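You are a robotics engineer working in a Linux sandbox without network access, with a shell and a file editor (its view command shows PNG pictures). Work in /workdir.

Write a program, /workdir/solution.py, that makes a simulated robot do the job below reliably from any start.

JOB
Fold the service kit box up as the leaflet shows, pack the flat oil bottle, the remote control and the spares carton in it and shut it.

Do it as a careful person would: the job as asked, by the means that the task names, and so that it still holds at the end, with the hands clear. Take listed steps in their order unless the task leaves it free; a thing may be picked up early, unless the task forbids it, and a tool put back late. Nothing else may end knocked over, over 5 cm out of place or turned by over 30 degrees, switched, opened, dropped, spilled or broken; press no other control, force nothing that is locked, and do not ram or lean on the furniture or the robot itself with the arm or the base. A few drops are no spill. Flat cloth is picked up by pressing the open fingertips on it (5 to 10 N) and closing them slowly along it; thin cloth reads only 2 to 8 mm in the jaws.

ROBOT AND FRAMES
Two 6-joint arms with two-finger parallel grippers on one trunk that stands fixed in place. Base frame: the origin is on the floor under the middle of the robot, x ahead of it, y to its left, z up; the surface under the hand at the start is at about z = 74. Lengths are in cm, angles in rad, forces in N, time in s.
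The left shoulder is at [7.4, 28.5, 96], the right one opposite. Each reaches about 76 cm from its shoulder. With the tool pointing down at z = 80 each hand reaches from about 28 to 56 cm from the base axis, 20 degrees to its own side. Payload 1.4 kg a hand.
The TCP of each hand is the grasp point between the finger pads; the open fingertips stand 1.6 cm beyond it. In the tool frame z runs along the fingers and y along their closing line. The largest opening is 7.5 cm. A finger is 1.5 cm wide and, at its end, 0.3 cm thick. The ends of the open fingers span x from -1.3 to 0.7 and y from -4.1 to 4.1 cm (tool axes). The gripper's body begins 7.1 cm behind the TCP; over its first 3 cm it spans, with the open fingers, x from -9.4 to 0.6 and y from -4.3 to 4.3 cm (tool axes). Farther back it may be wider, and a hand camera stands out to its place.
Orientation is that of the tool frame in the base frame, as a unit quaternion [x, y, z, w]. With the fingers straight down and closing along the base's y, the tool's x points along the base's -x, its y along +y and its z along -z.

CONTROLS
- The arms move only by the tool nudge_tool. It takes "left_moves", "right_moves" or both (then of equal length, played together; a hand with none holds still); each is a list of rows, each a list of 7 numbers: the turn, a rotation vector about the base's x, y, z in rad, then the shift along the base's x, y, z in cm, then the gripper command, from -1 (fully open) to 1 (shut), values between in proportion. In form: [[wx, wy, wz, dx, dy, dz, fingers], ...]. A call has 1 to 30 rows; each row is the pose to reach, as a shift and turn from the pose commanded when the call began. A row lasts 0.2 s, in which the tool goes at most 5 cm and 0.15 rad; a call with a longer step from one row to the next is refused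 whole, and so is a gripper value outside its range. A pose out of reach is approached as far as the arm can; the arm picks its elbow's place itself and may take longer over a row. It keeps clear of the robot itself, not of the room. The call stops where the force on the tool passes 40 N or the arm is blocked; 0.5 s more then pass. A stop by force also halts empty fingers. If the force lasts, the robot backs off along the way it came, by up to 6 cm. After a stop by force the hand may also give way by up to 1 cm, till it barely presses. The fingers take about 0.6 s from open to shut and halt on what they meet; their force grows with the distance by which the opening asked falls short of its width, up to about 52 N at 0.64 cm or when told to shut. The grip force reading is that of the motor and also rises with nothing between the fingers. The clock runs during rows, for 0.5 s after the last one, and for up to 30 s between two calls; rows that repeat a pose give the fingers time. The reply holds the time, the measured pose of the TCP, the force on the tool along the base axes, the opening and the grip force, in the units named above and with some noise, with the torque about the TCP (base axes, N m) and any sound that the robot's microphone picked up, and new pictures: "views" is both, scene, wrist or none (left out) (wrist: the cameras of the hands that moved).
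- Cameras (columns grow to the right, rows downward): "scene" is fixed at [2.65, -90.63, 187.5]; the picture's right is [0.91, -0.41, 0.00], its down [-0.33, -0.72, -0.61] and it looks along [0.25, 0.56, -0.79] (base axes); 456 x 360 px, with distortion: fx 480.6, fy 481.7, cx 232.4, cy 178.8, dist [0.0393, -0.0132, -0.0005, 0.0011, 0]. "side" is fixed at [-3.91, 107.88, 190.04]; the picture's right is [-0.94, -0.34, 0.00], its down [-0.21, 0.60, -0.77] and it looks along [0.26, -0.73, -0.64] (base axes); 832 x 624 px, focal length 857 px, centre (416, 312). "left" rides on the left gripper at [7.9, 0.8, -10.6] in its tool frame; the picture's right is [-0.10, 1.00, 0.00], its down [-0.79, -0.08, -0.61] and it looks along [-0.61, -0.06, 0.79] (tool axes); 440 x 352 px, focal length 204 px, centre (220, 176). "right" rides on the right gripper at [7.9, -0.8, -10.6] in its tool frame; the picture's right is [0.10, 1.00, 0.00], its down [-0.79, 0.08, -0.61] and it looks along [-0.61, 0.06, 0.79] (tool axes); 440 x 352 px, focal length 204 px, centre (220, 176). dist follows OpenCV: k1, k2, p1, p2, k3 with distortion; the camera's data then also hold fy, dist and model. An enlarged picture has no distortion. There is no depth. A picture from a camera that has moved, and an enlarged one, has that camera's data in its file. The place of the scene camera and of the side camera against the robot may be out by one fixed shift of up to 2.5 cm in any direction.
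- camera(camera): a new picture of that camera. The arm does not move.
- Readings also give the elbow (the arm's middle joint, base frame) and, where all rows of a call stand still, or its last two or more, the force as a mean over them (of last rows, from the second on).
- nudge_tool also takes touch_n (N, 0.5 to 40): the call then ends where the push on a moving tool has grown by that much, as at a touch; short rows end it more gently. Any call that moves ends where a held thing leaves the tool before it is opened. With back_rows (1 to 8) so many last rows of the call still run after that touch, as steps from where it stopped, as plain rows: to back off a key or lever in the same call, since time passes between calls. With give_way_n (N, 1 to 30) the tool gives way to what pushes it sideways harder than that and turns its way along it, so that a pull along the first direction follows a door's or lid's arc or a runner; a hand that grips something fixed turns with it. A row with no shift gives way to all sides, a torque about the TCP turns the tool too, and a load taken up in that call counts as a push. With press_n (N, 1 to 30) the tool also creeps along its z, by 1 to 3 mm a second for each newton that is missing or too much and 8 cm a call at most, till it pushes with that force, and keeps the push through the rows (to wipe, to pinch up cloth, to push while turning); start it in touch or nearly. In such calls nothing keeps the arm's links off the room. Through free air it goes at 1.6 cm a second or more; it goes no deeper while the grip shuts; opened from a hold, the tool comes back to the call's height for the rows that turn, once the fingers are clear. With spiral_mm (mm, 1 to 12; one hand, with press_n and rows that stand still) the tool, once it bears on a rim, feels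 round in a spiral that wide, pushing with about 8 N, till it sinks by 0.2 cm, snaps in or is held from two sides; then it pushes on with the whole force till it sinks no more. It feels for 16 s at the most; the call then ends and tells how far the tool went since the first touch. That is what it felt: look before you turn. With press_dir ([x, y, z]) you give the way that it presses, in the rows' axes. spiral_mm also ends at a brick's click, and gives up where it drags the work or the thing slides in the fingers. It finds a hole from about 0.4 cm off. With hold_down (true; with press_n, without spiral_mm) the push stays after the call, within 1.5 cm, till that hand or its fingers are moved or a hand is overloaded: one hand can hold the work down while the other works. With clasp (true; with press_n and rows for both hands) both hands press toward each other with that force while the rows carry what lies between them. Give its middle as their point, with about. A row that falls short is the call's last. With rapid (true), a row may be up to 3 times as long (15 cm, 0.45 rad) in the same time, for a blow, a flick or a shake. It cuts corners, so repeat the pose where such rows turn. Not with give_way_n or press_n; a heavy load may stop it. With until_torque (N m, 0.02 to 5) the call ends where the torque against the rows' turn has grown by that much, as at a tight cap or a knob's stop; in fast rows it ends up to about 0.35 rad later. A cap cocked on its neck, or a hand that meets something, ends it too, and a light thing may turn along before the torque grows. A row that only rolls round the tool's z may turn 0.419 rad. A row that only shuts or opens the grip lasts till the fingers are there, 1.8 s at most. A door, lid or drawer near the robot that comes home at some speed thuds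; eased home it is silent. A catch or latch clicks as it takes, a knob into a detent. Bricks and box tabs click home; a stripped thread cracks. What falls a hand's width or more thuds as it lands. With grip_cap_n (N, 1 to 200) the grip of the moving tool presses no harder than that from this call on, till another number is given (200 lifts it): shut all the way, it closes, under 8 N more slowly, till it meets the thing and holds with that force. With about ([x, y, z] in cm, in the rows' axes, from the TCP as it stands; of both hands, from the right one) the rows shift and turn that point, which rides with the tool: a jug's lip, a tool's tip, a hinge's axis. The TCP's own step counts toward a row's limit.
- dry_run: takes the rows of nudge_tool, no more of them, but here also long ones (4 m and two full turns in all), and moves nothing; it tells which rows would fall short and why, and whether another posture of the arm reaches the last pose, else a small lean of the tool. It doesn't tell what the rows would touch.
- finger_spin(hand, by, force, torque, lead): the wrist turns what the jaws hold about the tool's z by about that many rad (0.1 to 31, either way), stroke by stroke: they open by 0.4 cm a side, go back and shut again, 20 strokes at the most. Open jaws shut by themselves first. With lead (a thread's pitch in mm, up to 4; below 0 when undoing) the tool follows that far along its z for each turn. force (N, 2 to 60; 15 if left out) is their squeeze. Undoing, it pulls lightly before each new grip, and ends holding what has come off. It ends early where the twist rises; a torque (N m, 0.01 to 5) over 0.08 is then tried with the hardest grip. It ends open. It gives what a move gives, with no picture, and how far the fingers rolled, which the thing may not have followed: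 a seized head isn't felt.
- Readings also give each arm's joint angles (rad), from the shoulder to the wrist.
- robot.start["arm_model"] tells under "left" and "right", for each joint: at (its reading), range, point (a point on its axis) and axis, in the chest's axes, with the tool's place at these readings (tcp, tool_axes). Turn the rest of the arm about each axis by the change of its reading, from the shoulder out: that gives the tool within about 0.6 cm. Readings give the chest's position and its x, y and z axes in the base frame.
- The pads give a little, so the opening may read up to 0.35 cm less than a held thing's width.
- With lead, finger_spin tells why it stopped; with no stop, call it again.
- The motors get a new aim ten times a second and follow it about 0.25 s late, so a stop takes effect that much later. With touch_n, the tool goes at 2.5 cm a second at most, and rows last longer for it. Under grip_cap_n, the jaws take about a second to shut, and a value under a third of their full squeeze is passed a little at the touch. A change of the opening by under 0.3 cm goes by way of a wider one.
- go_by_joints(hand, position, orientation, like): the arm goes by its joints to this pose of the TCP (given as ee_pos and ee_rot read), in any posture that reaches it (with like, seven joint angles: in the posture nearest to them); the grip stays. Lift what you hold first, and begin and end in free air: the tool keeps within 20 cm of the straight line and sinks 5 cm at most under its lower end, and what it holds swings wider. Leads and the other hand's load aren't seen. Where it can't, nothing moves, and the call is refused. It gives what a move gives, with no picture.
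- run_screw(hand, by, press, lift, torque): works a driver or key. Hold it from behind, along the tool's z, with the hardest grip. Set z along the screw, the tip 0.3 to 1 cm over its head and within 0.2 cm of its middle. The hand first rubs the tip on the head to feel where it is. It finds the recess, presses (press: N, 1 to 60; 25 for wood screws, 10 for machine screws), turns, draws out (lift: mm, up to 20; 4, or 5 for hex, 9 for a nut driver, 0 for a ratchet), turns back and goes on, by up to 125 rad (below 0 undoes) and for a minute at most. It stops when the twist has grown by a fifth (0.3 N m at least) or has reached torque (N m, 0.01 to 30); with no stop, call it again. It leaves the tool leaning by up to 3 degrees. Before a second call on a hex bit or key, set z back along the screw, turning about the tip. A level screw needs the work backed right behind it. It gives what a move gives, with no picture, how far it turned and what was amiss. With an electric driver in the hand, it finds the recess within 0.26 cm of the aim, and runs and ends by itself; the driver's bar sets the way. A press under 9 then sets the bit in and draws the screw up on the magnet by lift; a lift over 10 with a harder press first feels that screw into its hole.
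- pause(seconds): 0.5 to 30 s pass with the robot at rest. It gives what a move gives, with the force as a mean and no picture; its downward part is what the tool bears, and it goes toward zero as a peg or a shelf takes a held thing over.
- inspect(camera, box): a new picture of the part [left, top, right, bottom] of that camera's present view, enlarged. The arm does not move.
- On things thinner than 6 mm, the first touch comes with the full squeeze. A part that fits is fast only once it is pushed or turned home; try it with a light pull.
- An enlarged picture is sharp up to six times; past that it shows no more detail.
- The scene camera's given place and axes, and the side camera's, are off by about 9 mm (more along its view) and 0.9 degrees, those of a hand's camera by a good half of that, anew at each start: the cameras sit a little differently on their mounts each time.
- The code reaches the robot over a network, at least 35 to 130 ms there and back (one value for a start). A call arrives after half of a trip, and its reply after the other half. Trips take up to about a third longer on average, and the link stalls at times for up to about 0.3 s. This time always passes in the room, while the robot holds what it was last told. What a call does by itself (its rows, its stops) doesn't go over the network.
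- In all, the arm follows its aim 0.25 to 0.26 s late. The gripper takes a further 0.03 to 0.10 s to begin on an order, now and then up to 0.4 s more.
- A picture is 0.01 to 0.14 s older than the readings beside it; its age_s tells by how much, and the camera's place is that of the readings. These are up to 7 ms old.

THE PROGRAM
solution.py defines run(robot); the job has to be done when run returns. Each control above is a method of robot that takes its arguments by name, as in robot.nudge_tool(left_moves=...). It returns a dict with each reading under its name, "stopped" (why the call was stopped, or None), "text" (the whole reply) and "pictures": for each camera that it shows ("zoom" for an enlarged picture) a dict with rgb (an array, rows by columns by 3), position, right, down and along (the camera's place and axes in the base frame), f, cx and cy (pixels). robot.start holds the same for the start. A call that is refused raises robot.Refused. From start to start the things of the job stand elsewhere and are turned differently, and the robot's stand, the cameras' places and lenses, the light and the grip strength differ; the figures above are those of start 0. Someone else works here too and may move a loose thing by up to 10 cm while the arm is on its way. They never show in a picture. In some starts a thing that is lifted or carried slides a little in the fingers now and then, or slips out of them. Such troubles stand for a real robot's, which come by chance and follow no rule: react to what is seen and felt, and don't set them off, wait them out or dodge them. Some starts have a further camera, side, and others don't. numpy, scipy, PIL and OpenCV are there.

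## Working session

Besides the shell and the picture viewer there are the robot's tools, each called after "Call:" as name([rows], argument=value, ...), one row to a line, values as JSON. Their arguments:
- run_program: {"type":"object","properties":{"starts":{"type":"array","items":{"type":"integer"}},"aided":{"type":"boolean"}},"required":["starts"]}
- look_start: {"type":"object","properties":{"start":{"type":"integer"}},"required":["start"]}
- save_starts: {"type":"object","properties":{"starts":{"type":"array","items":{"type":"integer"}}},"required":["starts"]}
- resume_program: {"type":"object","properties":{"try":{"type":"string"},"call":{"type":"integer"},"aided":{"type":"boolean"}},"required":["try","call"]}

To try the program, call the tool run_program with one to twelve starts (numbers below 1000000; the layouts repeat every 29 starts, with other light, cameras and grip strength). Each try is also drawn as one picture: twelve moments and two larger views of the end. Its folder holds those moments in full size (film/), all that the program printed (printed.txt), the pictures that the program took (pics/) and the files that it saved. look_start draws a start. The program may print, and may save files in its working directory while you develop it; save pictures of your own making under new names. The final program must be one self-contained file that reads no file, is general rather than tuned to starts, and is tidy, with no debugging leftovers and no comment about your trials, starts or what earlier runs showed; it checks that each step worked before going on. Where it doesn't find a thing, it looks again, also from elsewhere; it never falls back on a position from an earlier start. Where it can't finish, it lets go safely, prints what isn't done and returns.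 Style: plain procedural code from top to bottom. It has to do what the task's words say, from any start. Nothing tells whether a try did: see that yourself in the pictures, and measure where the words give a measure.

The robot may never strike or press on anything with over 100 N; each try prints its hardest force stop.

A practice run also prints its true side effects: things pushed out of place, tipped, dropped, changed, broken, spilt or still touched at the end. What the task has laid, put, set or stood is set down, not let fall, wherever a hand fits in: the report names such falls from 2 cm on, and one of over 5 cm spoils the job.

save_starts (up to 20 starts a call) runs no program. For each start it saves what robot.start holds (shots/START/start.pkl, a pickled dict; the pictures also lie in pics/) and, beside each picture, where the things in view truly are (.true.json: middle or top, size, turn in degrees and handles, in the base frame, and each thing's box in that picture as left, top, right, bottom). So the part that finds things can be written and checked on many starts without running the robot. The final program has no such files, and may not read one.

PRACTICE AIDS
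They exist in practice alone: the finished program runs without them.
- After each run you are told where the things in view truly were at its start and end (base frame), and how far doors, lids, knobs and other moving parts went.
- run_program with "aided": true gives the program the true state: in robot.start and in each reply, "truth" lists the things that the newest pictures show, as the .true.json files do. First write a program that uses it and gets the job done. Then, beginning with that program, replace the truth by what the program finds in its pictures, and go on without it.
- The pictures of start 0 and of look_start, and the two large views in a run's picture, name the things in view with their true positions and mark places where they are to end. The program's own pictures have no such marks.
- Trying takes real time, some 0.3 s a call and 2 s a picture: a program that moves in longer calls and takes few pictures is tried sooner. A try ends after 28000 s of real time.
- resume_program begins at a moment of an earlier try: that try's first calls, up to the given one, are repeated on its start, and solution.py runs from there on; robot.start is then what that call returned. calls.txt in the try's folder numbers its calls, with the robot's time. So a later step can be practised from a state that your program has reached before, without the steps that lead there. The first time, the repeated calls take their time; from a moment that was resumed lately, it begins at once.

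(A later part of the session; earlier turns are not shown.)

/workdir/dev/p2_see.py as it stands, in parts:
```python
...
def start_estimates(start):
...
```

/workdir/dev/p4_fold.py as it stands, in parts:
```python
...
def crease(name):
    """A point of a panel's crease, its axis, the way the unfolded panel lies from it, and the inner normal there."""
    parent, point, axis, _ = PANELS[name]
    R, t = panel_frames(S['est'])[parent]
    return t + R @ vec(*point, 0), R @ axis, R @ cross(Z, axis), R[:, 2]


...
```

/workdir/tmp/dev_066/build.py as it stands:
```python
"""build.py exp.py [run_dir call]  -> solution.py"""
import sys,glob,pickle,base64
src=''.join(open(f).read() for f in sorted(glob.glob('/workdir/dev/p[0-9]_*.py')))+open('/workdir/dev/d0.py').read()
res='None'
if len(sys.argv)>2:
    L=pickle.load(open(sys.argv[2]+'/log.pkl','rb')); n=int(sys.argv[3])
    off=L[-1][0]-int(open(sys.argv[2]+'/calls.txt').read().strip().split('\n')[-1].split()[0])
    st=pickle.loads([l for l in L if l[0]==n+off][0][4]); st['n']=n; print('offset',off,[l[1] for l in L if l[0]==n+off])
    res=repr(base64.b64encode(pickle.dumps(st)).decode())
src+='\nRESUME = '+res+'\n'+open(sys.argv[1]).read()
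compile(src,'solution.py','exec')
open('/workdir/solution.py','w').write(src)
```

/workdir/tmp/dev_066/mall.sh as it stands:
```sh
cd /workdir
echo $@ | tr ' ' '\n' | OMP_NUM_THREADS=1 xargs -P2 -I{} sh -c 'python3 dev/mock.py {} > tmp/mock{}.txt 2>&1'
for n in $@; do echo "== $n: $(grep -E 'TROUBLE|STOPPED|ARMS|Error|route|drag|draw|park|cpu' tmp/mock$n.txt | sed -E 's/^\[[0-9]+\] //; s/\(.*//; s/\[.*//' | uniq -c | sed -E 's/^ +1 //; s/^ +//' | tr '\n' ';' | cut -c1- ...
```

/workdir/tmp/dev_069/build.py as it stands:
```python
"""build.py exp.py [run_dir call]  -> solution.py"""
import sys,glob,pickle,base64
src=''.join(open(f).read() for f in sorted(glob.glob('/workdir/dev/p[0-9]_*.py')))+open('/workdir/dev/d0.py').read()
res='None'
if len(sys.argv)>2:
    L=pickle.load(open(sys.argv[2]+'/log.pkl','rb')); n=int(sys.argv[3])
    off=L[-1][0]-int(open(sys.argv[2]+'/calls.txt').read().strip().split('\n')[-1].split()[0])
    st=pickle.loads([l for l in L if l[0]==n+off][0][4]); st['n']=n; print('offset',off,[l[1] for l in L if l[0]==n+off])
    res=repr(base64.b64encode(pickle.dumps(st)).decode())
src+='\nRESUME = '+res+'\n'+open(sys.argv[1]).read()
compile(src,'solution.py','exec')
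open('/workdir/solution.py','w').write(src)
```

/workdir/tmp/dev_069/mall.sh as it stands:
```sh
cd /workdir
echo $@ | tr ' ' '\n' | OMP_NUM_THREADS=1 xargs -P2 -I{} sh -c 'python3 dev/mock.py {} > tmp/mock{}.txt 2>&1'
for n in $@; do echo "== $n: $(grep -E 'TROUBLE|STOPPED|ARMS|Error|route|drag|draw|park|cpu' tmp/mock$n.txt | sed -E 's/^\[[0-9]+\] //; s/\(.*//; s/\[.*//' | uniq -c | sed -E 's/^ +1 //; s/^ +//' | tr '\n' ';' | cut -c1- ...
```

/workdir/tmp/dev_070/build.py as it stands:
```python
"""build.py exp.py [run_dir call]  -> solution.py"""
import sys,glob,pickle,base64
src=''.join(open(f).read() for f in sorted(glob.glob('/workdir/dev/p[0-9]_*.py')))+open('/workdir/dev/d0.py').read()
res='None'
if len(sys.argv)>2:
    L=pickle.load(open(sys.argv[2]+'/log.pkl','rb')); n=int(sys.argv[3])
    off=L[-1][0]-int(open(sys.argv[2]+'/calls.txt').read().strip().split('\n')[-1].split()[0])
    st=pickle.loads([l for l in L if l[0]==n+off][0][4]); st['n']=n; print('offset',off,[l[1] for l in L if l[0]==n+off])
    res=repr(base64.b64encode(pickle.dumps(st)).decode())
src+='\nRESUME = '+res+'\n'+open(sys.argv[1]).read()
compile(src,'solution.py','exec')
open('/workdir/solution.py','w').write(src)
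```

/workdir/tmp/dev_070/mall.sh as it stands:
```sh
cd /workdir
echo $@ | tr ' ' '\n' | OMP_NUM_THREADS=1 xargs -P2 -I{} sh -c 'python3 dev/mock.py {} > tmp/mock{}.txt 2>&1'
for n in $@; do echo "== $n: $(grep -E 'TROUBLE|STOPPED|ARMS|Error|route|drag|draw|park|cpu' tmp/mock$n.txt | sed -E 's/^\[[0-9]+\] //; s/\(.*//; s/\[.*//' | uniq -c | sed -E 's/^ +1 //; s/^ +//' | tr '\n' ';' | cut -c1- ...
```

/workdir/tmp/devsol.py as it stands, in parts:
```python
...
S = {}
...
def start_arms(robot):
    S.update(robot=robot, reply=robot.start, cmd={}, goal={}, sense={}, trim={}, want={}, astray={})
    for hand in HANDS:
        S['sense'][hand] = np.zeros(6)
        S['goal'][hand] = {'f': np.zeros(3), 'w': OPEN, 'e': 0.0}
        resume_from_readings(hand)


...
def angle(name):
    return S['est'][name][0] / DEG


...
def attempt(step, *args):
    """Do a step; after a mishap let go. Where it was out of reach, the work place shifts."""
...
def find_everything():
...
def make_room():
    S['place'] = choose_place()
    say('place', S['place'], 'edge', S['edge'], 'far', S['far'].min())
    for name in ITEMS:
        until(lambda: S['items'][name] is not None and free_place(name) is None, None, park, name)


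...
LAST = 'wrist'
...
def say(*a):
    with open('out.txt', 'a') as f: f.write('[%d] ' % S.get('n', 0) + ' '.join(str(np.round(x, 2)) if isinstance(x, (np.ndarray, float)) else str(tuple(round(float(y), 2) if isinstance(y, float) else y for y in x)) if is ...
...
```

```bash
cd /workdir; cat > dev/e3.py <<'E'
def main(robot):
    start_estimates(robot.start); start_arms(robot)
    find_everything(); make_room()
    near, far = sorted(('wing+', 'wing-'), key=lambda n: crease(n)[2][0])
    global push_over, V, LAST
    real = push_over
    forced = S['lay'] in (1, 6, 22)
    def po(name, places, spots, force, upto, bolder=0):
        say('BOLD', name, bolder, 'begin', angle(name))
        if (forced or name == far) and angle(name) < 30: upto = 92
        return real(name, places, spots, force, upto, bolder)
    push_over = po
    for name in (near, far):
        for _ in range(6):
            if angle(name) > 84 or S['reply']['time_s'] > (330 if name == far and angle(name) < 3 else 480): break
            attempt(fold_panel, name); attempt(observe, name)
E
python3 dev/build.py dev/e3.py; sh dev/mall.sh 8; grep -E "BOLD|push|SEEN" tmp/mock8.txt
```

```text
== 8: cpu 8.8 sim 269 calls 102;
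[31] BOLD wing- 0 begin 16.0
[31] push wing- left (25, -0.06, 0.3, 1) hold (4.12, -2.0, 14.5, -0.16, 0.19)
[67] BOLD wing+ 0 begin 16.0
[67] push wing+ left (22, -0.2, -0.15, -1) hold (4.48, -1.0, 14.5, 0.16, 0.19)
[86] BOLD wing+ 1.5 begin 50.4
[86] push wing+ left (25, -0.2, -0.15, -1) hold (3.87, -4.0, 14.5, 0.03, 0.04)
```

Call:
run_program(starts=[145,153,8,131,10,5,3,128,146,151,22], aided=true)

```text
start 145: the program ran to its end; ended at 355 s after 138 calls; force stops 0; side effects: none; picture: runs/071_start145/film.png
truly, at the start (base frame, cm): service kit box middle [48.9, -0.1, 74.1], turned -176.0 degrees; flat oil bottle middle [38.3, -40.5, 75.0], turned 87.0 degrees; service kit box inside top [48.9, -0.2, 74.3], turned -176.0 degrees; remote control middle [55.2, -41.3, 74.8], turned 37.0 degrees; spares carton middle [33.4, 19.7, 75.0], turned 76.0 degrees; service kit box right side middle [36.4, -0.9, 74.1], turned to 0.0 degrees (shut 90.0, open 0.0); service kit box right front ear middle [35.7, 9.9, 74.1], turned to -0.0 degrees (shut 90.0, open 0.0); service kit box right back ear middle [37.1, -11.4, 74.1], turned to 0.0 degrees (shut 90.0, open 0.0); service kit box front wall middle [48.2, 10.5, 74.1], turned to -0.0 degrees (shut 90.0, open 0.0); service kit box wall top middle [48.1, 13.2, 74.1], turned to -0.0 degrees (shut 90.0, open 0.0); service kit box inner wall middle [47.9, 15.9, 74.1], turned to 0.0 degrees (shut 90.0, open 0.0); service kit box back wall middle [49.6, -10.6, 74.1], turned to -0.0 degrees (shut 90.0, open 0.0); service kit box right lid wing middle [38.7, -21.7, 74.1], turned to 0.0 degrees (shut 90.0, open 0.0); service kit box lid middle [50.2, -20.6, 74.1], turned to 0.0 degrees (shut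 90.0, open 0.0); iron flywheel middle [45.5, -89.5, 75.2], turned -65.0 degrees; service kit box left side middle [61.5, 0.7, 74.1], turned to 0.0 degrees (shut 90.0, open 0.0)
truly, at the end (base frame, cm): service kit box middle [37.2, 9.7, 74.2], turned -177.0 degrees; flat oil bottle middle [38.3, -40.5, 75.0], turned 87.0 degrees; service kit box inside top [37.2, 9.5, 74.3], turned -177.0 degrees; remote control middle [55.2, -41.3, 74.8], turned 37.0 degrees; spares carton middle [39.5, 36.4, 75.0], turned 2.0 degrees; service kit box lid flap middle [38.9, -20.5, 74.2], turned to 0.4 degrees (shut 90.0, open 0.0); service kit box inner wall middle [36.3, 25.7, 74.2], turned to 0.4 degrees (shut 90.0, open 0.0); service kit box wall top middle [36.4, 23.0, 74.2], turned to 0.2 degrees (shut 90.0, open 0.0); service kit box front wall middle [36.6, 20.3, 74.2], turned to -0.0 degrees (shut 90.0, open 0.0); service kit box lid middle [38.3, -10.9, 74.1], turned to 0.1 degrees (shut 90.0, open 0.0); service kit box right lid wing middle [28.7, -11.7, 76.0], turned to 90.1 degrees (shut 90.0, open 0.0); service kit box left front ear middle [49.1, 21.2, 74.2], turned to 0.1 degrees (shut 90.0, open 0.0); red lead middle [31.0, 41.7, 74.3]; service kit box right front ear middle [24.0, 19.7, 74.2], turned to 0.0 degrees (shut 90.0, open 0.0); service kit box left lid wing middle [49.9, -10.5, 74.2], turned to 0.4 degrees (shut 90.0, open 0.0); service kit box back wall middle [37.8, -0.8, 74.2], turned to -0.1 degrees (shut 90.0, open 0.0)
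truly, parts that move: service kit box right side turns from 90 (shut) to 0 (open) degrees: 0 at the start, 0 to 0.1 on the way, 0.1 at the end; service kit box right front ear turns from 90 (shut) to 0 (open) degrees: -0 at the start, -0 to 0.1 on the way, 0 at the end; service kit box right back ear turns from 90 (shut) to 0 (open) degrees: 0 at the start, 0 to 0.5 on the way, 0.4 at the end; service kit box front wall turns from 90 (shut) to 0 (open) degrees: -0 at the start, -0.1 to -0 on the way, -0 at the end; service kit box wall top turns from 90 (shut) to 0 (open) degrees: -0 at the start, -0.3 to 0.5 on the way, 0.2 at the end; service kit box inner wall turns from 90 (shut) to 0 (open) degrees: 0 at the start, 0 to 0.5 on the way, 0.4 at the end; service kit box back wall turns from 90 (shut) to 0 (open) degrees: -0 at the start, -0.2 to -0 on the way, -0.1 at the end; service kit box right lid wing turns from 90 (shut) to 0 (open) degrees: 0 at the start, 0 to 150.8 on the way, 90.1 at the end

start 153: the program ran to its end; ended at 358 s after 146 calls; force stops 2, the hardest at 40 N; side effects: none; picture: runs/071_start153/film.png
truly, at the start (base frame, cm): service kit box middle [46.2, -12.2, 74.1], turned 16.0 degrees; flat oil bottle middle [32.3, -36.2, 75.0], turned -27.0 degrees; service kit box inside top [46.2, -12.0, 74.3], turned 16.0 degrees; remote control middle [57.0, -36.5, 74.8], turned 95.0 degrees; spares carton middle [37.7, 32.2, 75.0], turned -124.0 degrees; service kit box left lid wing middle [29.5, 4.9, 74.1], turned to 0.0 degrees (shut 90.0, open 0.0); service kit box left front ear middle [37.0, -25.9, 74.1], turned to -0.0 degrees (shut 90.0, open 0.0); service kit box left back ear middle [31.3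, -5.4, 74.1], turned to 0.0 degrees (shut 90.0, open 0.0); service kit box lid middle [40.7, 7.7, 74.1], turned to 0.0 degrees (shut 90.0, open 0.0); service kit box left side middle [34.1, -15.6, 74.1], turned to 0.0 degrees (shut 90.0, open 0.0); service kit box back wall middle [43.4, -2.0, 74.1], turned to -0.0 degrees (shut 90.0, open 0.0); service kit box lid flap middle [38.1, 16.9, 74.1], turned to 0.0 degrees (shut 90.0, open 0.0); service kit box wall top middle [49.8, -25.0, 74.1], turned to -0.0 degrees (shut 90.0, open 0.0); service kit box front wall middle [49.1, -22.4, 74.1], turned to -0.0 degrees (shut 90.0, open 0.0); service kit box inner wall middle [50.5, -27.6, 74.1], turned to -0.0 degrees (shut 90.0, open 0.0); service kit box right lid wing middle [51.7, 11.1, 74.1], turned to 0.0 degrees (shut 90.0, open 0.0)
truly, at the end (base frame, cm): service kit box middle [38.2, -7.9, 74.2], turned -2.0 degrees; flat oil bottle middle [32.3, -36.2, 75.0], turned -27.0 degrees; service kit box inside top [38.2, -7.7, 74.3], turned -2.0 degrees; remote control middle [57.0, -36.5, 74.8], turned 95.0 degrees; spares carton middle [37.7, 32.2, 75.0], turned -124.0 degrees; service kit box lid flap middle [39.4, 22.3, 74.2], turned to 0.7 degrees (shut 90.0, open 0.0); service kit box inner wall middle [37.7, -23.9, 74.2], turned to -0.0 degrees (shut 90.0, open 0.0); service kit box wall top middle [37.8, -21.2, 74.2], turned to 0.4 degrees (shut 90.0, open 0.0); service kit box front wall middle [37.9, -18.5, 74.2], turned to -0.0 degrees (shut 90.0, open 0.0); service kit box lid middle [39.0, 12.7, 74.1], turned to 0.1 degrees (shut 90.0, open 0.0); service kit box left lid wing middle [29.3, 13.4, 76.0], turned to 90.4 degrees (shut 90.0, open 0.0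); service kit box left front ear middle [25.3, -18.2, 74.2], turned to -0.0 degrees (shut 90.0, open 0.0); service kit box right front ear middle [50.4, -19.1, 74.2], turned to 0.0 degrees (shut 90.0, open 0.0); service kit box right lid wing middle [50.6, 12.6, 74.2], turned to 0.5 degrees (shut 90.0, open 0.0); service kit box back wall middle [38.6, 2.7, 74.2], turned to -0.1 degrees (shut 90.0, open 0.0); service kit box left side middle [25.7, -7.4, 74.2], turned to 0.2 degrees (shut 90.0, open 0.0)
truly, parts that move: service kit box left lid wing turns from 90 (shut) to 0 (open) degrees: 0 at the start, 0 to 151.3 on the way, 90.4 at the end; service kit box left front ear turns from 90 (shut) to 0 (open) degrees: -0 at the start, -0 to -0 on the way, -0 at the end; service kit box left back ear turns from 90 (shut) to 0 (open) degrees: 0 at the start, 0 to 0.8 on the way, 0.6 at the end; service kit box lid turns from 90 (shut) to 0 (open) degrees: 0 at the start, 0 to 0.5 on the way, 0.1 at the end; service kit box left side turns from 90 (shut) to 0 (open) degrees: 0 at the start, 0 to 0.2 on the way, 0.2 at the end; service kit box back wall turns from 90 (shut) to 0 (open) degrees: -0 at the start, -0.6 to -0 on the way, -0.1 at the end; service kit box lid flap turns from 90 (shut) to 0 (open) degrees: 0 at the start, 0 to 0.8 on the way, 0.7 at the end; service kit box wall top turns from 90 (shut) to 0 (open) degrees: -0 at the start, -0 to 0.4 on the way, 0.4 at the end

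start 8: the program ran to its end; ended at 502 s after 201 calls; force stops 1, the hardest at 40 N; side effects: none; picture: runs/071_start8/film.png
truly, at the start (base frame, cm): service kit box middle [46.2, -12.2, 74.1], turned 16.0 degrees; flat oil bottle middle [32.3, -36.2, 75.0], turned -27.0 degrees; service kit box inside top [46.2, -12.0, 74.3], turned 16.0 degrees; remote control middle [57.0, -36.5, 74.8], turned 95.0 degrees; spares carton middle [37.7, 32.2, 75.0], turned -124.0 degrees; service kit box left front ear middle [37.0, -25.9, 74.1], turned to -0.0 degrees (shut 90.0, open 0.0); service kit box left lid wing middle [29.5, 4.9, 74.1], turned to 0.0 degrees (shut 90.0, open 0.0); service kit box left back ear middle [31.3, -5.4, 74.1], turned to 0.0 degrees (shut 90.0, open 0.0); service kit box left side middle [34.1, -15.6, 74.1], turned to 0.0 degrees (shut 90.0, open 0.0); service kit box lid middle [40.7, 7.7, 74.1], turned to 0.0 degrees (shut 90.0, open 0.0); service kit box front wall middle [49.1, -22.4, 74.1], turned to -0.0 degrees (shut 90.0, open 0.0); service kit box wall top middle [49.8, -25.0, 74.1], turned to -0.0 degrees (shut 90.0, open 0.0); service kit box back wall middle [43.4, -2.0, 74.1], turned to -0.0 degrees (shut 90.0, open 0.0); service kit box inner wall middle [50.5, -27.6, 74.1], turned to -0.0 degrees (shut 90.0, open 0.0); service kit box lid flap middle [38.1, 16.9, 74.1], turned to 0.0 degrees (shut 90.0, open 0.0); service kit box right lid wing middle [51.7, 11.1, 74.1], turned to 0.0 degrees (shut 90.0, open 0.0)
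truly, at the end (base frame, cm): service kit box middle [37.6, -7.5, 74.2], turned -1.0 degrees; flat oil bottle middle [32.3, -36.2, 75.0], turned -27.0 degrees; service kit box inside top [37.6, -7.4, 74.3], turned -1.0 degrees; remote control middle [57.0, -36.5, 74.8], turned 95.0 degrees; spares carton middle [37.7, 32.2, 75.0], turned -124.0 degrees; service kit box lid flap middle [37.9, 22.7, 74.2], turned to 0.7 degrees (shut 90.0, open 0.0); service kit box inner wall middle [37.5, -23.5, 74.2], turned to -0.0 degrees (shut 90.0, open 0.0); service kit box wall top middle [37.5, -20.8, 74.2], turned to 0.4 degrees (shut 90.0, open 0.0); service kit box front wall middle [37.5, -18.1, 74.2], turned to -0.0 degrees (shut 90.0, open 0.0); service kit box lid middle [37.8, 13.1, 74.1], turned to 0.1 degrees (shut 90.0, open 0.0); service kit box left lid wing middle [28.2, 13.5, 76.0], turned to 93.1 degrees (shut 90.0, open 0.0); service kit box right lid wing middle [48.1, 13.3, 75.9], turned to 73.0 degrees (shut 90.0, open 0.0); service kit box right front ear middle [50.1, -18.4, 74.2], turned to -0.0 degrees (shut 90.0, open 0.0); service kit box left front ear middle [25.0, -18.1, 74.2], turned to 0.0 degrees (shut 90.0, open 0.0); service kit box back wall middle [37.7, 3.1, 74.2], turned to -0.1 degrees (shut 90.0, open 0.0); service kit box right side middle [50.2, -7.7, 74.2], turned to 0.2 degrees (shut 90.0, open 0.0)
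truly, parts that move: service kit box left front ear turns from 90 (shut) to 0 (open) degrees: -0 at the start, -0 to 0.1 on the way, 0 at the end; service kit box left lid wing turns from 90 (shut) to 0 (open) degrees: 0 at the start, 0 to 156 on the way, 93.1 at the end; service kit box left back ear turns from 90 (shut) to 0 (open) degrees: 0 at the start, 0 to 0.1 on the way, 0.1 at the end; service kit box left side turns from 90 (shut) to 0 (open) degrees: 0 at the start, 0 to 0.2 on the way, 0.2 at the end; service kit box lid turns from 90 (shut) to 0 (open) degrees: 0 at the start, 0 to 0.2 on the way, 0.1 at the end; service kit box front wall turns from 90 (shut) to 0 (open) degrees: -0 at the start, -0.1 to -0 on the way, -0 at the end; service kit box wall top turns from 90 (shut) to 0 (open) degrees: -0 at the start, -0 to 0.6 on the way, 0.4 at the end; service kit box back wall turns from 90 (shut) to 0 (open) degrees: -0 at the start, -0.3 to -0 on the way, -0.1 at the end
Trying again, because the left hand lost its touch.

start 131: the program ran to its end; ended at 517 s after 204 calls; force stops 0; side effects: none; picture: runs/071_start131/film.png
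truly, at the start (base frame, cm): service kit box middle [47.0, -3.3, 74.1], turned 10.0 degrees; flat oil bottle middle [45.6, -27.2, 75.0], turned 63.0 degrees; service kit box inside top [46.9, -3.1, 74.3], turned 10.0 degrees; remote control middle [63.9, -25.0, 74.8], turned -162.0 degrees; spares carton middle [72.3, 28.3, 75.0], turned -117.0 degrees; service kit box left back ear middle [32.8, 4.8, 74.1], turned to 0.0 degrees (shut 90.0, open 0.0); service kit box left lid wing middle [31.9, 15.3, 74.1], turned to 0.0 degrees (shut 90.0, open 0.0); service kit box back wall middle [45.1, 7.1, 74.1], turned to -0.0 degrees (shut 90.0, open 0.0); service kit box left side middle [34.6, -5.5, 74.1], turned to 0.0 degrees (shut 90.0, open 0.0); service kit box lid middle [43.3, 17.0, 74.1], turned to -0.0 degrees (shut 90.0, open 0.0); service kit box lid flap middle [41.6, 26.5, 74.1], turned to 0.0 degrees (shut 90.0, open 0.0); service kit box left front ear middle [36.5, -16.1, 74.1], turned to -0.0 degrees (shut 90.0, open 0.0); service kit box right back ear middle [57.4, 9.3, 74.1], turned to 0.0 degrees (shut 90.0, open 0.0); service kit box right lid wing middle [54.6, 19.4, 74.1], turned to 0.0 degrees (shut 90.0, open 0.0); service kit box front wall middle [48.8, -13.7, 74.1], turned to -0.0 degrees (shut 90.0, open 0.0); service kit box right side middle [59.3, -1.1, 74.1], turned to 0.0 degrees (shut 90.0, open 0.0)
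truly, at the end (base frame, cm): service kit box middle [42.4, -9.3, 74.2], turned 11.0 degrees; flat oil bottle middle [40.9, -39.7, 75.0], turned 91.0 degrees; service kit box inside top [42.4, -9.1, 74.3], turned 11.0 degrees; remote control middle [64.0, -25.1, 74.8], turned -162.0 degrees; spares carton middle [72.3, 28.3, 75.0], turned -117.0 degrees; service kit box inner wall middle [45.5, -25.0, 74.2], turned to 0.1 degrees (shut 90.0, open 0.0); service kit box lid flap middle [36.7, 20.4, 74.2], turned to 0.5 degrees (shut 90.0, open 0.0); service kit box wall top middle [44.9, -22.4, 74.2], turned to 0.4 degrees (shut 90.0, open 0.0); service kit box front wall middle [44.4, -19.7, 74.2], turned to -0.0 degrees (shut 90.0, open 0.0); service kit box right lid wing middle [49.1, 13.3, 75.7], turned to 54.6 degrees (shut 90.0, open 0.0); service kit box left front ear middle [32.1, -22.2, 74.2], turned to 0.0 degrees (shut 90.0, open 0.0); service kit box lid middle [38.5, 11.0, 74.1], turned to 0.1 degrees (shut 90.0, open 0.0); service kit box left lid wing middle [29.1, 9.5, 76.0], turned to 95.6 degrees (shut 90.0, open 0.0); service kit box right front ear middle [56.8, -17.5, 74.2], turned to 0.1 degrees (shut 90.0, open 0.0); service kit box left side middle [30.1, -11.7, 74.2], turned to 0.0 degrees (shut 90.0, open 0.0); service kit box back wall middle [40.4, 1.1, 74.2], turned to -0.1 degrees (shut 90.0, open 0.0)
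truly, parts that move: service kit box left back ear turns from 90 (shut) to 0 (open) degrees: 0 at the start, 0 to 0.1 on the way, 0.1 at the end; service kit box left lid wing turns from 90 (shut) to 0 (open) degrees: 0 at the start, 0 to 160.3 on the way, 95.6 at the end; service kit box back wall turns from 90 (shut) to 0 (open) degrees: -0 at the start, -0.3 to -0 on the way, -0.1 at the end; service kit box left side turns from 90 (shut) to 0 (open) degrees: 0 at the start, 0 to 0.1 on the way, 0 at the end; service kit box lid turns from 90 (shut) to 0 (open) degrees: -0 at the start, -0 to 0.4 on the way, 0.1 at the end; service kit box lid flap turns from 90 (shut) to 0 (open) degrees: 0 at the start, 0 to 0.5 on the way, 0.5 at the end; service kit box left front ear turns from 90 (shut) to 0 (open) degrees: -0 at the start, -0 to -0 on the way, 0 at the end; service kit box right back ear turns from 90 (shut) to 0 (open) degrees: 0 at the start, 0 to 0.2 on the way, 0.1 at the end
Trying again, because the remote control is out of reach.

start 10: the program ran to its end; ended at 427 s after 168 calls; force stops 0; side effects: none; picture: runs/071_start10/film.png
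truly, at the start (base frame, cm): service kit box middle [45.5, -19.4, 74.1], turned -30.0 degrees; flat oil bottle middle [43.0, -46.3, 75.0], turned 85.0 degrees; service kit box inside top [45.6, -19.3, 74.3], turned -30.0 degrees; remote control middle [64.0, -44.0, 74.8], turned 3.0 degrees; spares carton middle [52.6, 27.1, 75.0], turned -137.0 degrees; service kit box left back ear middle [39.9, -4.0, 74.1], turned to 0.0 degrees (shut 90.0, open 0.0); service kit box left side middle [34.7, -13.1, 74.1], turned to 0.0 degrees (shut 90.0, open 0.0); service kit box inner wall middle [37.5, -33.3, 74.1], turned to -0.0 degrees (shut 90.0, open 0.0); service kit box wall top middle [38.9, -30.9, 74.1], turned to -0.0 degrees (shut 90.0, open 0.0); service kit box front wall middle [40.2, -28.6, 74.1], turned to -0.0 degrees (shut 90.0, open 0.0); service kit box left front ear middle [29.3, -22.4, 74.1], turned to -0.0 degrees (shut 90.0, open 0.0); service kit box left lid wing middle [46.0, 4.5, 74.1], turned to 0.0 degrees (shut 90.0, open 0.0); service kit box right front ear middle [51.0, -35.0, 74.1], turned to -0.0 degrees (shut 90.0, open 0.0); service kit box back wall middle [50.8, -10.3, 74.1], turned to -0.0 degrees (shut 90.0, open 0.0); service kit box lid middle [55.9, -1.5, 74.1], turned to 0.0 degrees (shut 90.0, open 0.0); service kit box right side middle [56.4, -25.7, 74.1], turned to 0.0 degrees (shut 90.0, open 0.0)
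truly, at the end (base frame, cm): service kit box middle [39.2, -7.9, 74.2], turned 6.0 degrees; flat oil bottle middle [43.0, -46.3, 75.0], turned 85.0 degrees; service kit box inside top [39.2, -7.7, 74.3], turned 6.0 degrees; remote control middle [64.0, -44.0, 74.8], turned 3.0 degrees; spares carton middle [52.6, 27.1, 75.0], turned -137.0 degrees; service kit box inner wall middle [40.9, -23.8, 74.2], turned to -0.0 degrees (shut 90.0, open 0.0); service kit box wall top middle [40.6, -21.2, 74.2], turned to 0.5 degrees (shut 90.0, open 0.0); service kit box lid flap middle [36.0, 22.2, 74.2], turned to 0.4 degrees (shut 90.0, open 0.0); service kit box front wall middle [40.3, -18.4, 74.2], turned to -0.0 degrees (shut 90.0, open 0.0); service kit box right lid wing middle [46.4, 13.9, 76.0], turned to 97.3 degrees (shut 90.0, open 0.0); service kit box left front ear middle [27.9, -19.9, 74.2], turned to 0.0 degrees (shut 90.0, open 0.0); red lead middle [36.0, 36.7, 74.3]; service kit box lid middle [37.1, 12.6, 74.1], turned to 0.1 degrees (shut 90.0, open 0.0); service kit box left lid wing middle [27.5, 11.9, 76.0], turned to 94.3 degrees (shut 90.0, open 0.0); service kit box right front ear middle [52.8, -17.3, 74.2], turned to 0.1 degrees (shut 90.0, open 0.0); service kit box left side middle [26.7, -9.2, 74.2], turned to 0.1 degrees (shut 90.0, open 0.0)
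truly, parts that move: service kit box left back ear turns from 90 (shut) to 0 (open) degrees: 0 at the start, 0 to 0.1 on the way, 0.1 at the end; service kit box left side turns from 90 (shut) to 0 (open) degrees: 0 at the start, 0 to 0.1 on the way, 0.1 at the end; service kit box inner wall turns from 90 (shut) to 0 (open) degrees: -0 at the start, -0 to -0 on the way, -0 at the end; service kit box wall top turns from 90 (shut) to 0 (open) degrees: -0 at the start, -0 to 0.5 on the way, 0.5 at the end; service kit box front wall turns from 90 (shut) to 0 (open) degrees: -0 at the start, -0.1 to -0 on the way, -0 at the end; service kit box left front ear turns from 90 (shut) to 0 (open) degrees: -0 at the start, -0 to 0.1 on the way, 0 at the end; service kit box left lid wing turns from 90 (shut) to 0 (open) degrees: 0 at the start, 0 to 158.8 on the way, 94.3 at the end; service kit box right front ear turns from 90 (shut) to 0 (open) degrees: -0 at the start, -0 to 0.1 on the way, 0.1 at the end

start 5: the program ran to its end; ended at 448 s after 168 calls; force stops 0; side effects: none; picture: runs/071_start5/film.png
truly, at the start (base frame, cm): service kit box middle [44.8, -10.8, 74.1], turned -5.0 degrees; flat oil bottle middle [35.2, -37.0, 75.0], turned 23.0 degrees; service kit box inside top [44.8, -10.6, 74.3], turned -5.0 degrees; remote control middle [65.1, -43.8, 74.8], turned -157.0 degrees; spares carton middle [34.3, 33.0, 75.0], turned 34.0 degrees; service kit box left front ear middle [31.3, -20.3, 74.1], turned to -0.0 degrees (shut 90.0, open 0.0); service kit box left back ear middle [33.3, 0.9, 74.1], turned to 0.0 degrees (shut 90.0, open 0.0); service kit box left lid wing middle [35.3, 11.1, 74.1], turned to 0.0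 degrees (shut 90.0, open 0.0); service kit box inner wall middle [43.3, -26.7, 74.1], turned to -0.0 degrees (shut 90.0, open 0.0); service kit box wall top middle [43.5, -24.1, 74.1], turned to -0.0 degrees (shut 90.0, open 0.0); service kit box front wall middle [43.8, -21.3, 74.1], turned to -0.0 degrees (shut 90.0, open 0.0); service kit box left side middle [32.3, -9.6, 74.1], turned to 0.0 degrees (shut 90.0, open 0.0); service kit box back wall middle [45.8, -0.3, 74.1], turned to -0.0 degrees (shut 90.0, open 0.0); service kit box lid middle [46.7, 9.7, 74.1], turned to 0.0 degrees (shut 90.0, open 0.0); service kit box lid flap middle [47.6, 19.3, 74.1], turned to 0.0 degrees (shut 90.0, open 0.0); service kit box right front ear middle [56.3, -22.7, 74.1], turned to -0.0 degrees (shut 90.0, open 0.0)
truly, at the end (base frame, cm): service kit box middle [38.4, -8.6, 74.2], turned 2.0 degrees; flat oil bottle middle [35.2, -37.0, 75.0], turned 23.0 degrees; service kit box inside top [38.4, -8.5, 74.3], turned 2.0 degrees; remote control middle [65.1, -43.8, 74.8], turned -157.0 degrees; spares carton middle [34.3, 33.0, 75.0], turned 34.0 degrees; service kit box inner wall middle [39.0, -24.6, 74.2], turned to -0.0 degrees (shut 90.0, open 0.0); service kit box lid flap middle [37.4, 21.6, 74.2], turned to 0.4 degrees (shut 90.0, open 0.0); service kit box wall top middle [38.9, -21.9, 74.2], turned to 0.4 degrees (shut 90.0, open 0.0); service kit box front wall middle [38.8, -19.2, 74.2], turned to -0.0 degrees (shut 90.0, open 0.0); service kit box lid middle [37.8, 12.0, 74.1], turned to 0.1 degrees (shut 90.0, open 0.0); service kit box right lid wing middle [47.3, 12.6, 76.0], turned to 94.8 degrees (shut 90.0, open 0.0); service kit box left lid wing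 middle [28.1, 12.0, 76.0], turned to 91.2 degrees (shut 90.0, open 0.0); service kit box left front ear middle [26.2, -19.8, 74.2], turned to 0.0 degrees (shut 90.0, open 0.0); service kit box right front ear middle [51.3, -19.0, 74.2], turned to 0.0 degrees (shut 90.0, open 0.0); service kit box left side middle [25.9, -9.0, 74.2], turned to 0.0 degrees (shut 90.0, open 0.0); service kit box back wall middle [38.1, 1.9, 74.2], turned to -0.1 degrees (shut 90.0, open 0.0)
truly, parts that move: service kit box left front ear turns from 90 (shut) to 0 (open) degrees: -0 at the start, -0 to 0.1 on the way, 0 at the end; service kit box left back ear turns from 90 (shut) to 0 (open) degrees: 0 at the start, 0 to 0.2 on the way, 0.1 at the end; service kit box left lid wing turns from 90 (shut) to 0 (open) degrees: 0 at the start, 0 to 152.9 on the way, 91.2 at the end; service kit box inner wall turns from 90 (shut) to 0 (open) degrees: -0 at the start, -0 to -0 on the way, -0 at the end; service kit box wall top turns from 90 (shut) to 0 (open) degrees: -0 at the start, -0 to 0.4 on the way, 0.4 at the end; service kit box front wall turns from 90 (shut) to 0 (open) degrees: -0 at the start, -0 to -0 on the way, -0 at the end; service kit box left side turns from 90 (shut) to 0 (open) degrees: 0 at the start, 0 to 0 on the way, 0 at the end; service kit box back wall turns from 90 (shut) to 0 (open) degrees: -0 at the start, -0.2 to -0 on the way, -0.1 at the end

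start 3: the program ran to its end; ended at 378 s after 151 calls; force stops 0; side effects: none; picture: runs/071_start3/film.png
truly, at the start (base frame, cm): service kit box middle [46.6, -1.6, 74.1], turned 11.0 degrees; flat oil bottle middle [39.4, -27.7, 75.0], turned 108.0 degrees; service kit box inside top [46.6, -1.5, 74.3], turned 11.0 degrees; remote control middle [56.3, -26.2, 74.8], turned -169.0 degrees; spares carton middle [48.0, 41.8, 75.0], turned 125.0 degrees; service kit box left back ear middle [32.3, 6.3, 74.1], turned to 0.0 degrees (shut 90.0, open 0.0); service kit box left lid wing middle [31.4, 16.8, 74.1], turned to 0.0 degrees (shut 90.0, open 0.0); service kit box back wall middle [44.7, 8.8, 74.1], turned to -0.0 degrees (shut 90.0, open 0.0); service kit box lid middle [42.8, 18.6, 74.1], turned to 0.0 degrees (shut 90.0, open 0.0); service kit box left side middle [34.3, -4.0, 74.1], turned to 0.0 degrees (shut 90.0, open 0.0); service kit box lid flap middle [41.0, 28.1, 74.1], turned to 0.0 degrees (shut 90.0, open 0.0); service kit box right lid wing middle [54.1, 21.1, 74.1], turned to 0.0 degrees (shut 90.0, open 0.0); service kit box right back ear middle [57.0, 11.1, 74.1], turned to 0.0 degrees (shut 90.0, open 0.0); service kit box left front ear middle [36.3, -14.5, 74.1], turned to -0.0 degrees (shut 90.0, open 0.0); service kit box front wall middle [48.6, -12.0, 74.1], turned to -0.0 degrees (shut 90.0, open 0.0); service kit box right side middle [59.0, 0.7, 74.1], turned to 0.0 degrees (shut 90.0, open 0.0)
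truly, at the end (base frame, cm): service kit box middle [37.8, -9.2, 74.2], turned -1.0 degrees; flat oil bottle middle [38.8, -40.2, 75.0], turned 89.0 degrees; service kit box inside top [37.8, -9.0, 74.3], turned -1.0 degrees; remote control middle [36.5, -48.1, 74.8], turned -91.0 degrees; spares carton middle [48.0, 41.8, 75.0], turned 125.0 degrees; service kit box lid flap middle [38.4, 21.0, 74.2], turned to 0.3 degrees (shut 90.0, open 0.0); service kit box inner wall middle [37.5, -25.2, 74.2], turned to 0.3 degrees (shut 90.0, open 0.0); service kit box wall top middle [37.6, -22.5, 74.2], turned to 0.5 degrees (shut 90.0, open 0.0); service kit box front wall middle [37.6, -19.8, 74.2], turned to -0.1 degrees (shut 90.0, open 0.0); service kit box lid middle [38.2, 11.4, 74.1], turned to 0.0 degrees (shut 90.0, open 0.0); service kit box left lid wing middle [28.6, 11.9, 76.0], turned to 93.1 degrees (shut 90.0, open 0.0); service kit box right front ear middle [50.2, -20.2, 74.2], turned to 0.0 degrees (shut 90.0, open 0.0); service kit box left front ear middle [25.1, -19.7, 74.2], turned to 0.0 degrees (shut 90.0, open 0.0); service kit box right lid wing middle [49.8, 11.5, 74.2], turned to 0.4 degrees (shut 90.0, open 0.0); service kit box back wall middle [38.0, 1.4, 74.2], turned to -0.0 degrees (shut 90.0, open 0.0); service kit box right side middle [50.4, -9.5, 74.2], turned to 0.1 degrees (shut 90.0, open 0.0)
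truly, parts that move: service kit box left back ear turns from 90 (shut) to 0 (open) degrees: 0 at the start, 0 to 0 on the way, 0 at the end; service kit box left lid wing turns from 90 (shut) to 0 (open) degrees: 0 at the start, 0 to 156.4 on the way, 93.1 at the end; service kit box back wall turns from 90 (shut) to 0 (open) degrees: -0 at the start, -0.3 to -0 on the way, -0 at the end; service kit box lid turns from 90 (shut) to 0 (open) degrees: 0 at the start, 0 to 0.2 on the way, 0 at the end; service kit box left side turns from 90 (shut) to 0 (open) degrees: 0 at the start, 0 to 0.1 on the way, 0.1 at the end; service kit box lid flap turns from 90 (shut) to 0 (open) degrees: 0 at the start, 0 to 0.3 on the way, 0.3 at the end; service kit box right lid wing turns from 90 (shut) to 0 (open) degrees: 0 at the start, 0 to 0.4 on the way, 0.4 at the end; service kit box right back ear turns from 90 (shut) to 0 (open) degrees: 0 at the start, 0 to 0 on the way, 0 at the end

start 128: the program ran to its end; ended at 366 s after 139 calls; force stops 0; side effects: none; picture: runs/071_start128/film.png
truly, at the start (base frame, cm): service kit box middle [39.0, -18.1, 74.1], turned -34.0 degrees; flat oil bottle middle [25.2, -40.1, 75.0], turned 148.0 degrees; service kit box inside top [39.0, -17.9, 74.3], turned -34.0 degrees; remote control middle [58.5, -38.9, 74.8], turned -55.0 degrees; spares carton middle [56.5, 19.2, 75.0], turned 0.0 degrees; service kit box left back ear middle [34.5, -2.3, 74.1], turned to 0.0 degrees (shut 90.0, open 0.0); service kit box left side middle [28.6, -11.0, 74.1], turned to 0.0 degrees (shut 90.0, open 0.0); service kit box wall top middle [31.5, -29.1, 74.1], turned to -0.0 degrees (shut 90.0, open 0.0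); service kit box inner wall middle [30.0, -31.3, 74.1], turned to -0.0 degrees (shut 90.0, open 0.0); service kit box front wall middle [33.0, -26.8, 74.1], turned to -0.0 degrees (shut 90.0, open 0.0); service kit box left lid wing middle [41.2, 5.8, 74.1], turned to 0.0 degrees (shut 90.0, open 0.0); service kit box left front ear middle [22.5, -19.9, 74.1], turned to -0.0 degrees (shut 90.0, open 0.0); service kit box back wall middle [44.9, -9.3, 74.1], turned to -0.0 degrees (shut 90.0, open 0.0); service kit box right front ear middle [43.3, -34.0, 74.1], turned to -0.0 degrees (shut 90.0, open 0.0); service kit box lid middle [50.5, -1.0, 74.1], turned to 0.0 degrees (shut 90.0, open 0.0); service kit box right side middle [49.4, -25.1, 74.1], turned to 0.0 degrees (shut 90.0, open 0.0)
truly, at the end (base frame, cm): service kit box middle [39.0, -11.4, 74.2], turned 0.0 degrees; flat oil bottle middle [25.2, -40.1, 75.0], turned 148.0 degrees; service kit box inside top [39.0, -11.2, 74.3], turned 0.0 degrees; remote control middle [58.5, -38.9, 74.8], turned -55.0 degrees; spares carton middle [58.4, 24.4, 75.0], turned -5.0 degrees; service kit box inner wall middle [38.9, -27.4, 74.2], turned to -0.0 degrees (shut 90.0, open 0.0); service kit box lid flap middle [39.1, 18.9, 74.2], turned to 0.3 degrees (shut 90.0, open 0.0); service kit box wall top middle [38.9, -24.7, 74.2], turned to 0.4 degrees (shut 90.0, open 0.0); service kit box front wall middle [39.0, -21.9, 74.2], turned to -0.0 degrees (shut 90.0, open 0.0); service kit box right lid wing middle [49.0, 9.5, 76.0], turned to 83.3 degrees (shut 90.0, open 0.0); service kit box lid middle [39.1, 9.3, 74.1], turned to 0.1 degrees (shut 90.0, open 0.0); service kit box left front ear middle [26.4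, -22.0, 74.2], turned to 0.0 degrees (shut 90.0, open 0.0); service kit box left lid wing middle [29.4, 9.6, 76.0], turned to 90.7 degrees (shut 90.0, open 0.0); service kit box right front ear middle [51.5, -22.2, 74.2], turned to 0.0 degrees (shut 90.0, open 0.0); service kit box left side middle [26.4, -11.3, 74.2], turned to 0.0 degrees (shut 90.0, open 0.0); service kit box back wall middle [39.1, -0.8, 74.2], turned to -0.1 degrees (shut 90.0, open 0.0)
truly, parts that move: service kit box left back ear turns from 90 (shut) to 0 (open) degrees: 0 at the start, 0 to 0 on the way, 0 at the end; service kit box left side turns from 90 (shut) to 0 (open) degrees: 0 at the start, 0 to 0 on the way, 0 at the end; service kit box wall top turns from 90 (shut) to 0 (open) degrees: -0 at the start, -0 to 0.4 on the way, 0.4 at the end; service kit box inner wall turns from 90 (shut) to 0 (open) degrees: -0 at the start, -0 to -0 on the way, -0 at the end; service kit box front wall turns from 90 (shut) to 0 (open) degrees: -0 at the start, -0 to -0 on the way, -0 at the end; service kit box left lid wing turns from 90 (shut) to 0 (open) degrees: 0 at the start, 0 to 152 on the way, 90.7 at the end; service kit box left front ear turns from 90 (shut) to 0 (open) degrees: -0 at the start, -0 to 0.1 on the way, 0 at the end; service kit box back wall turns from 90 (shut) to 0 (open) degrees: -0 at the start, -0.5 to -0 on the way, -0.1 at the end

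start 146: the program ran to its end; ended at 447 s after 179 calls; force stops 0; side effects: none; picture: runs/071_start146/film.png
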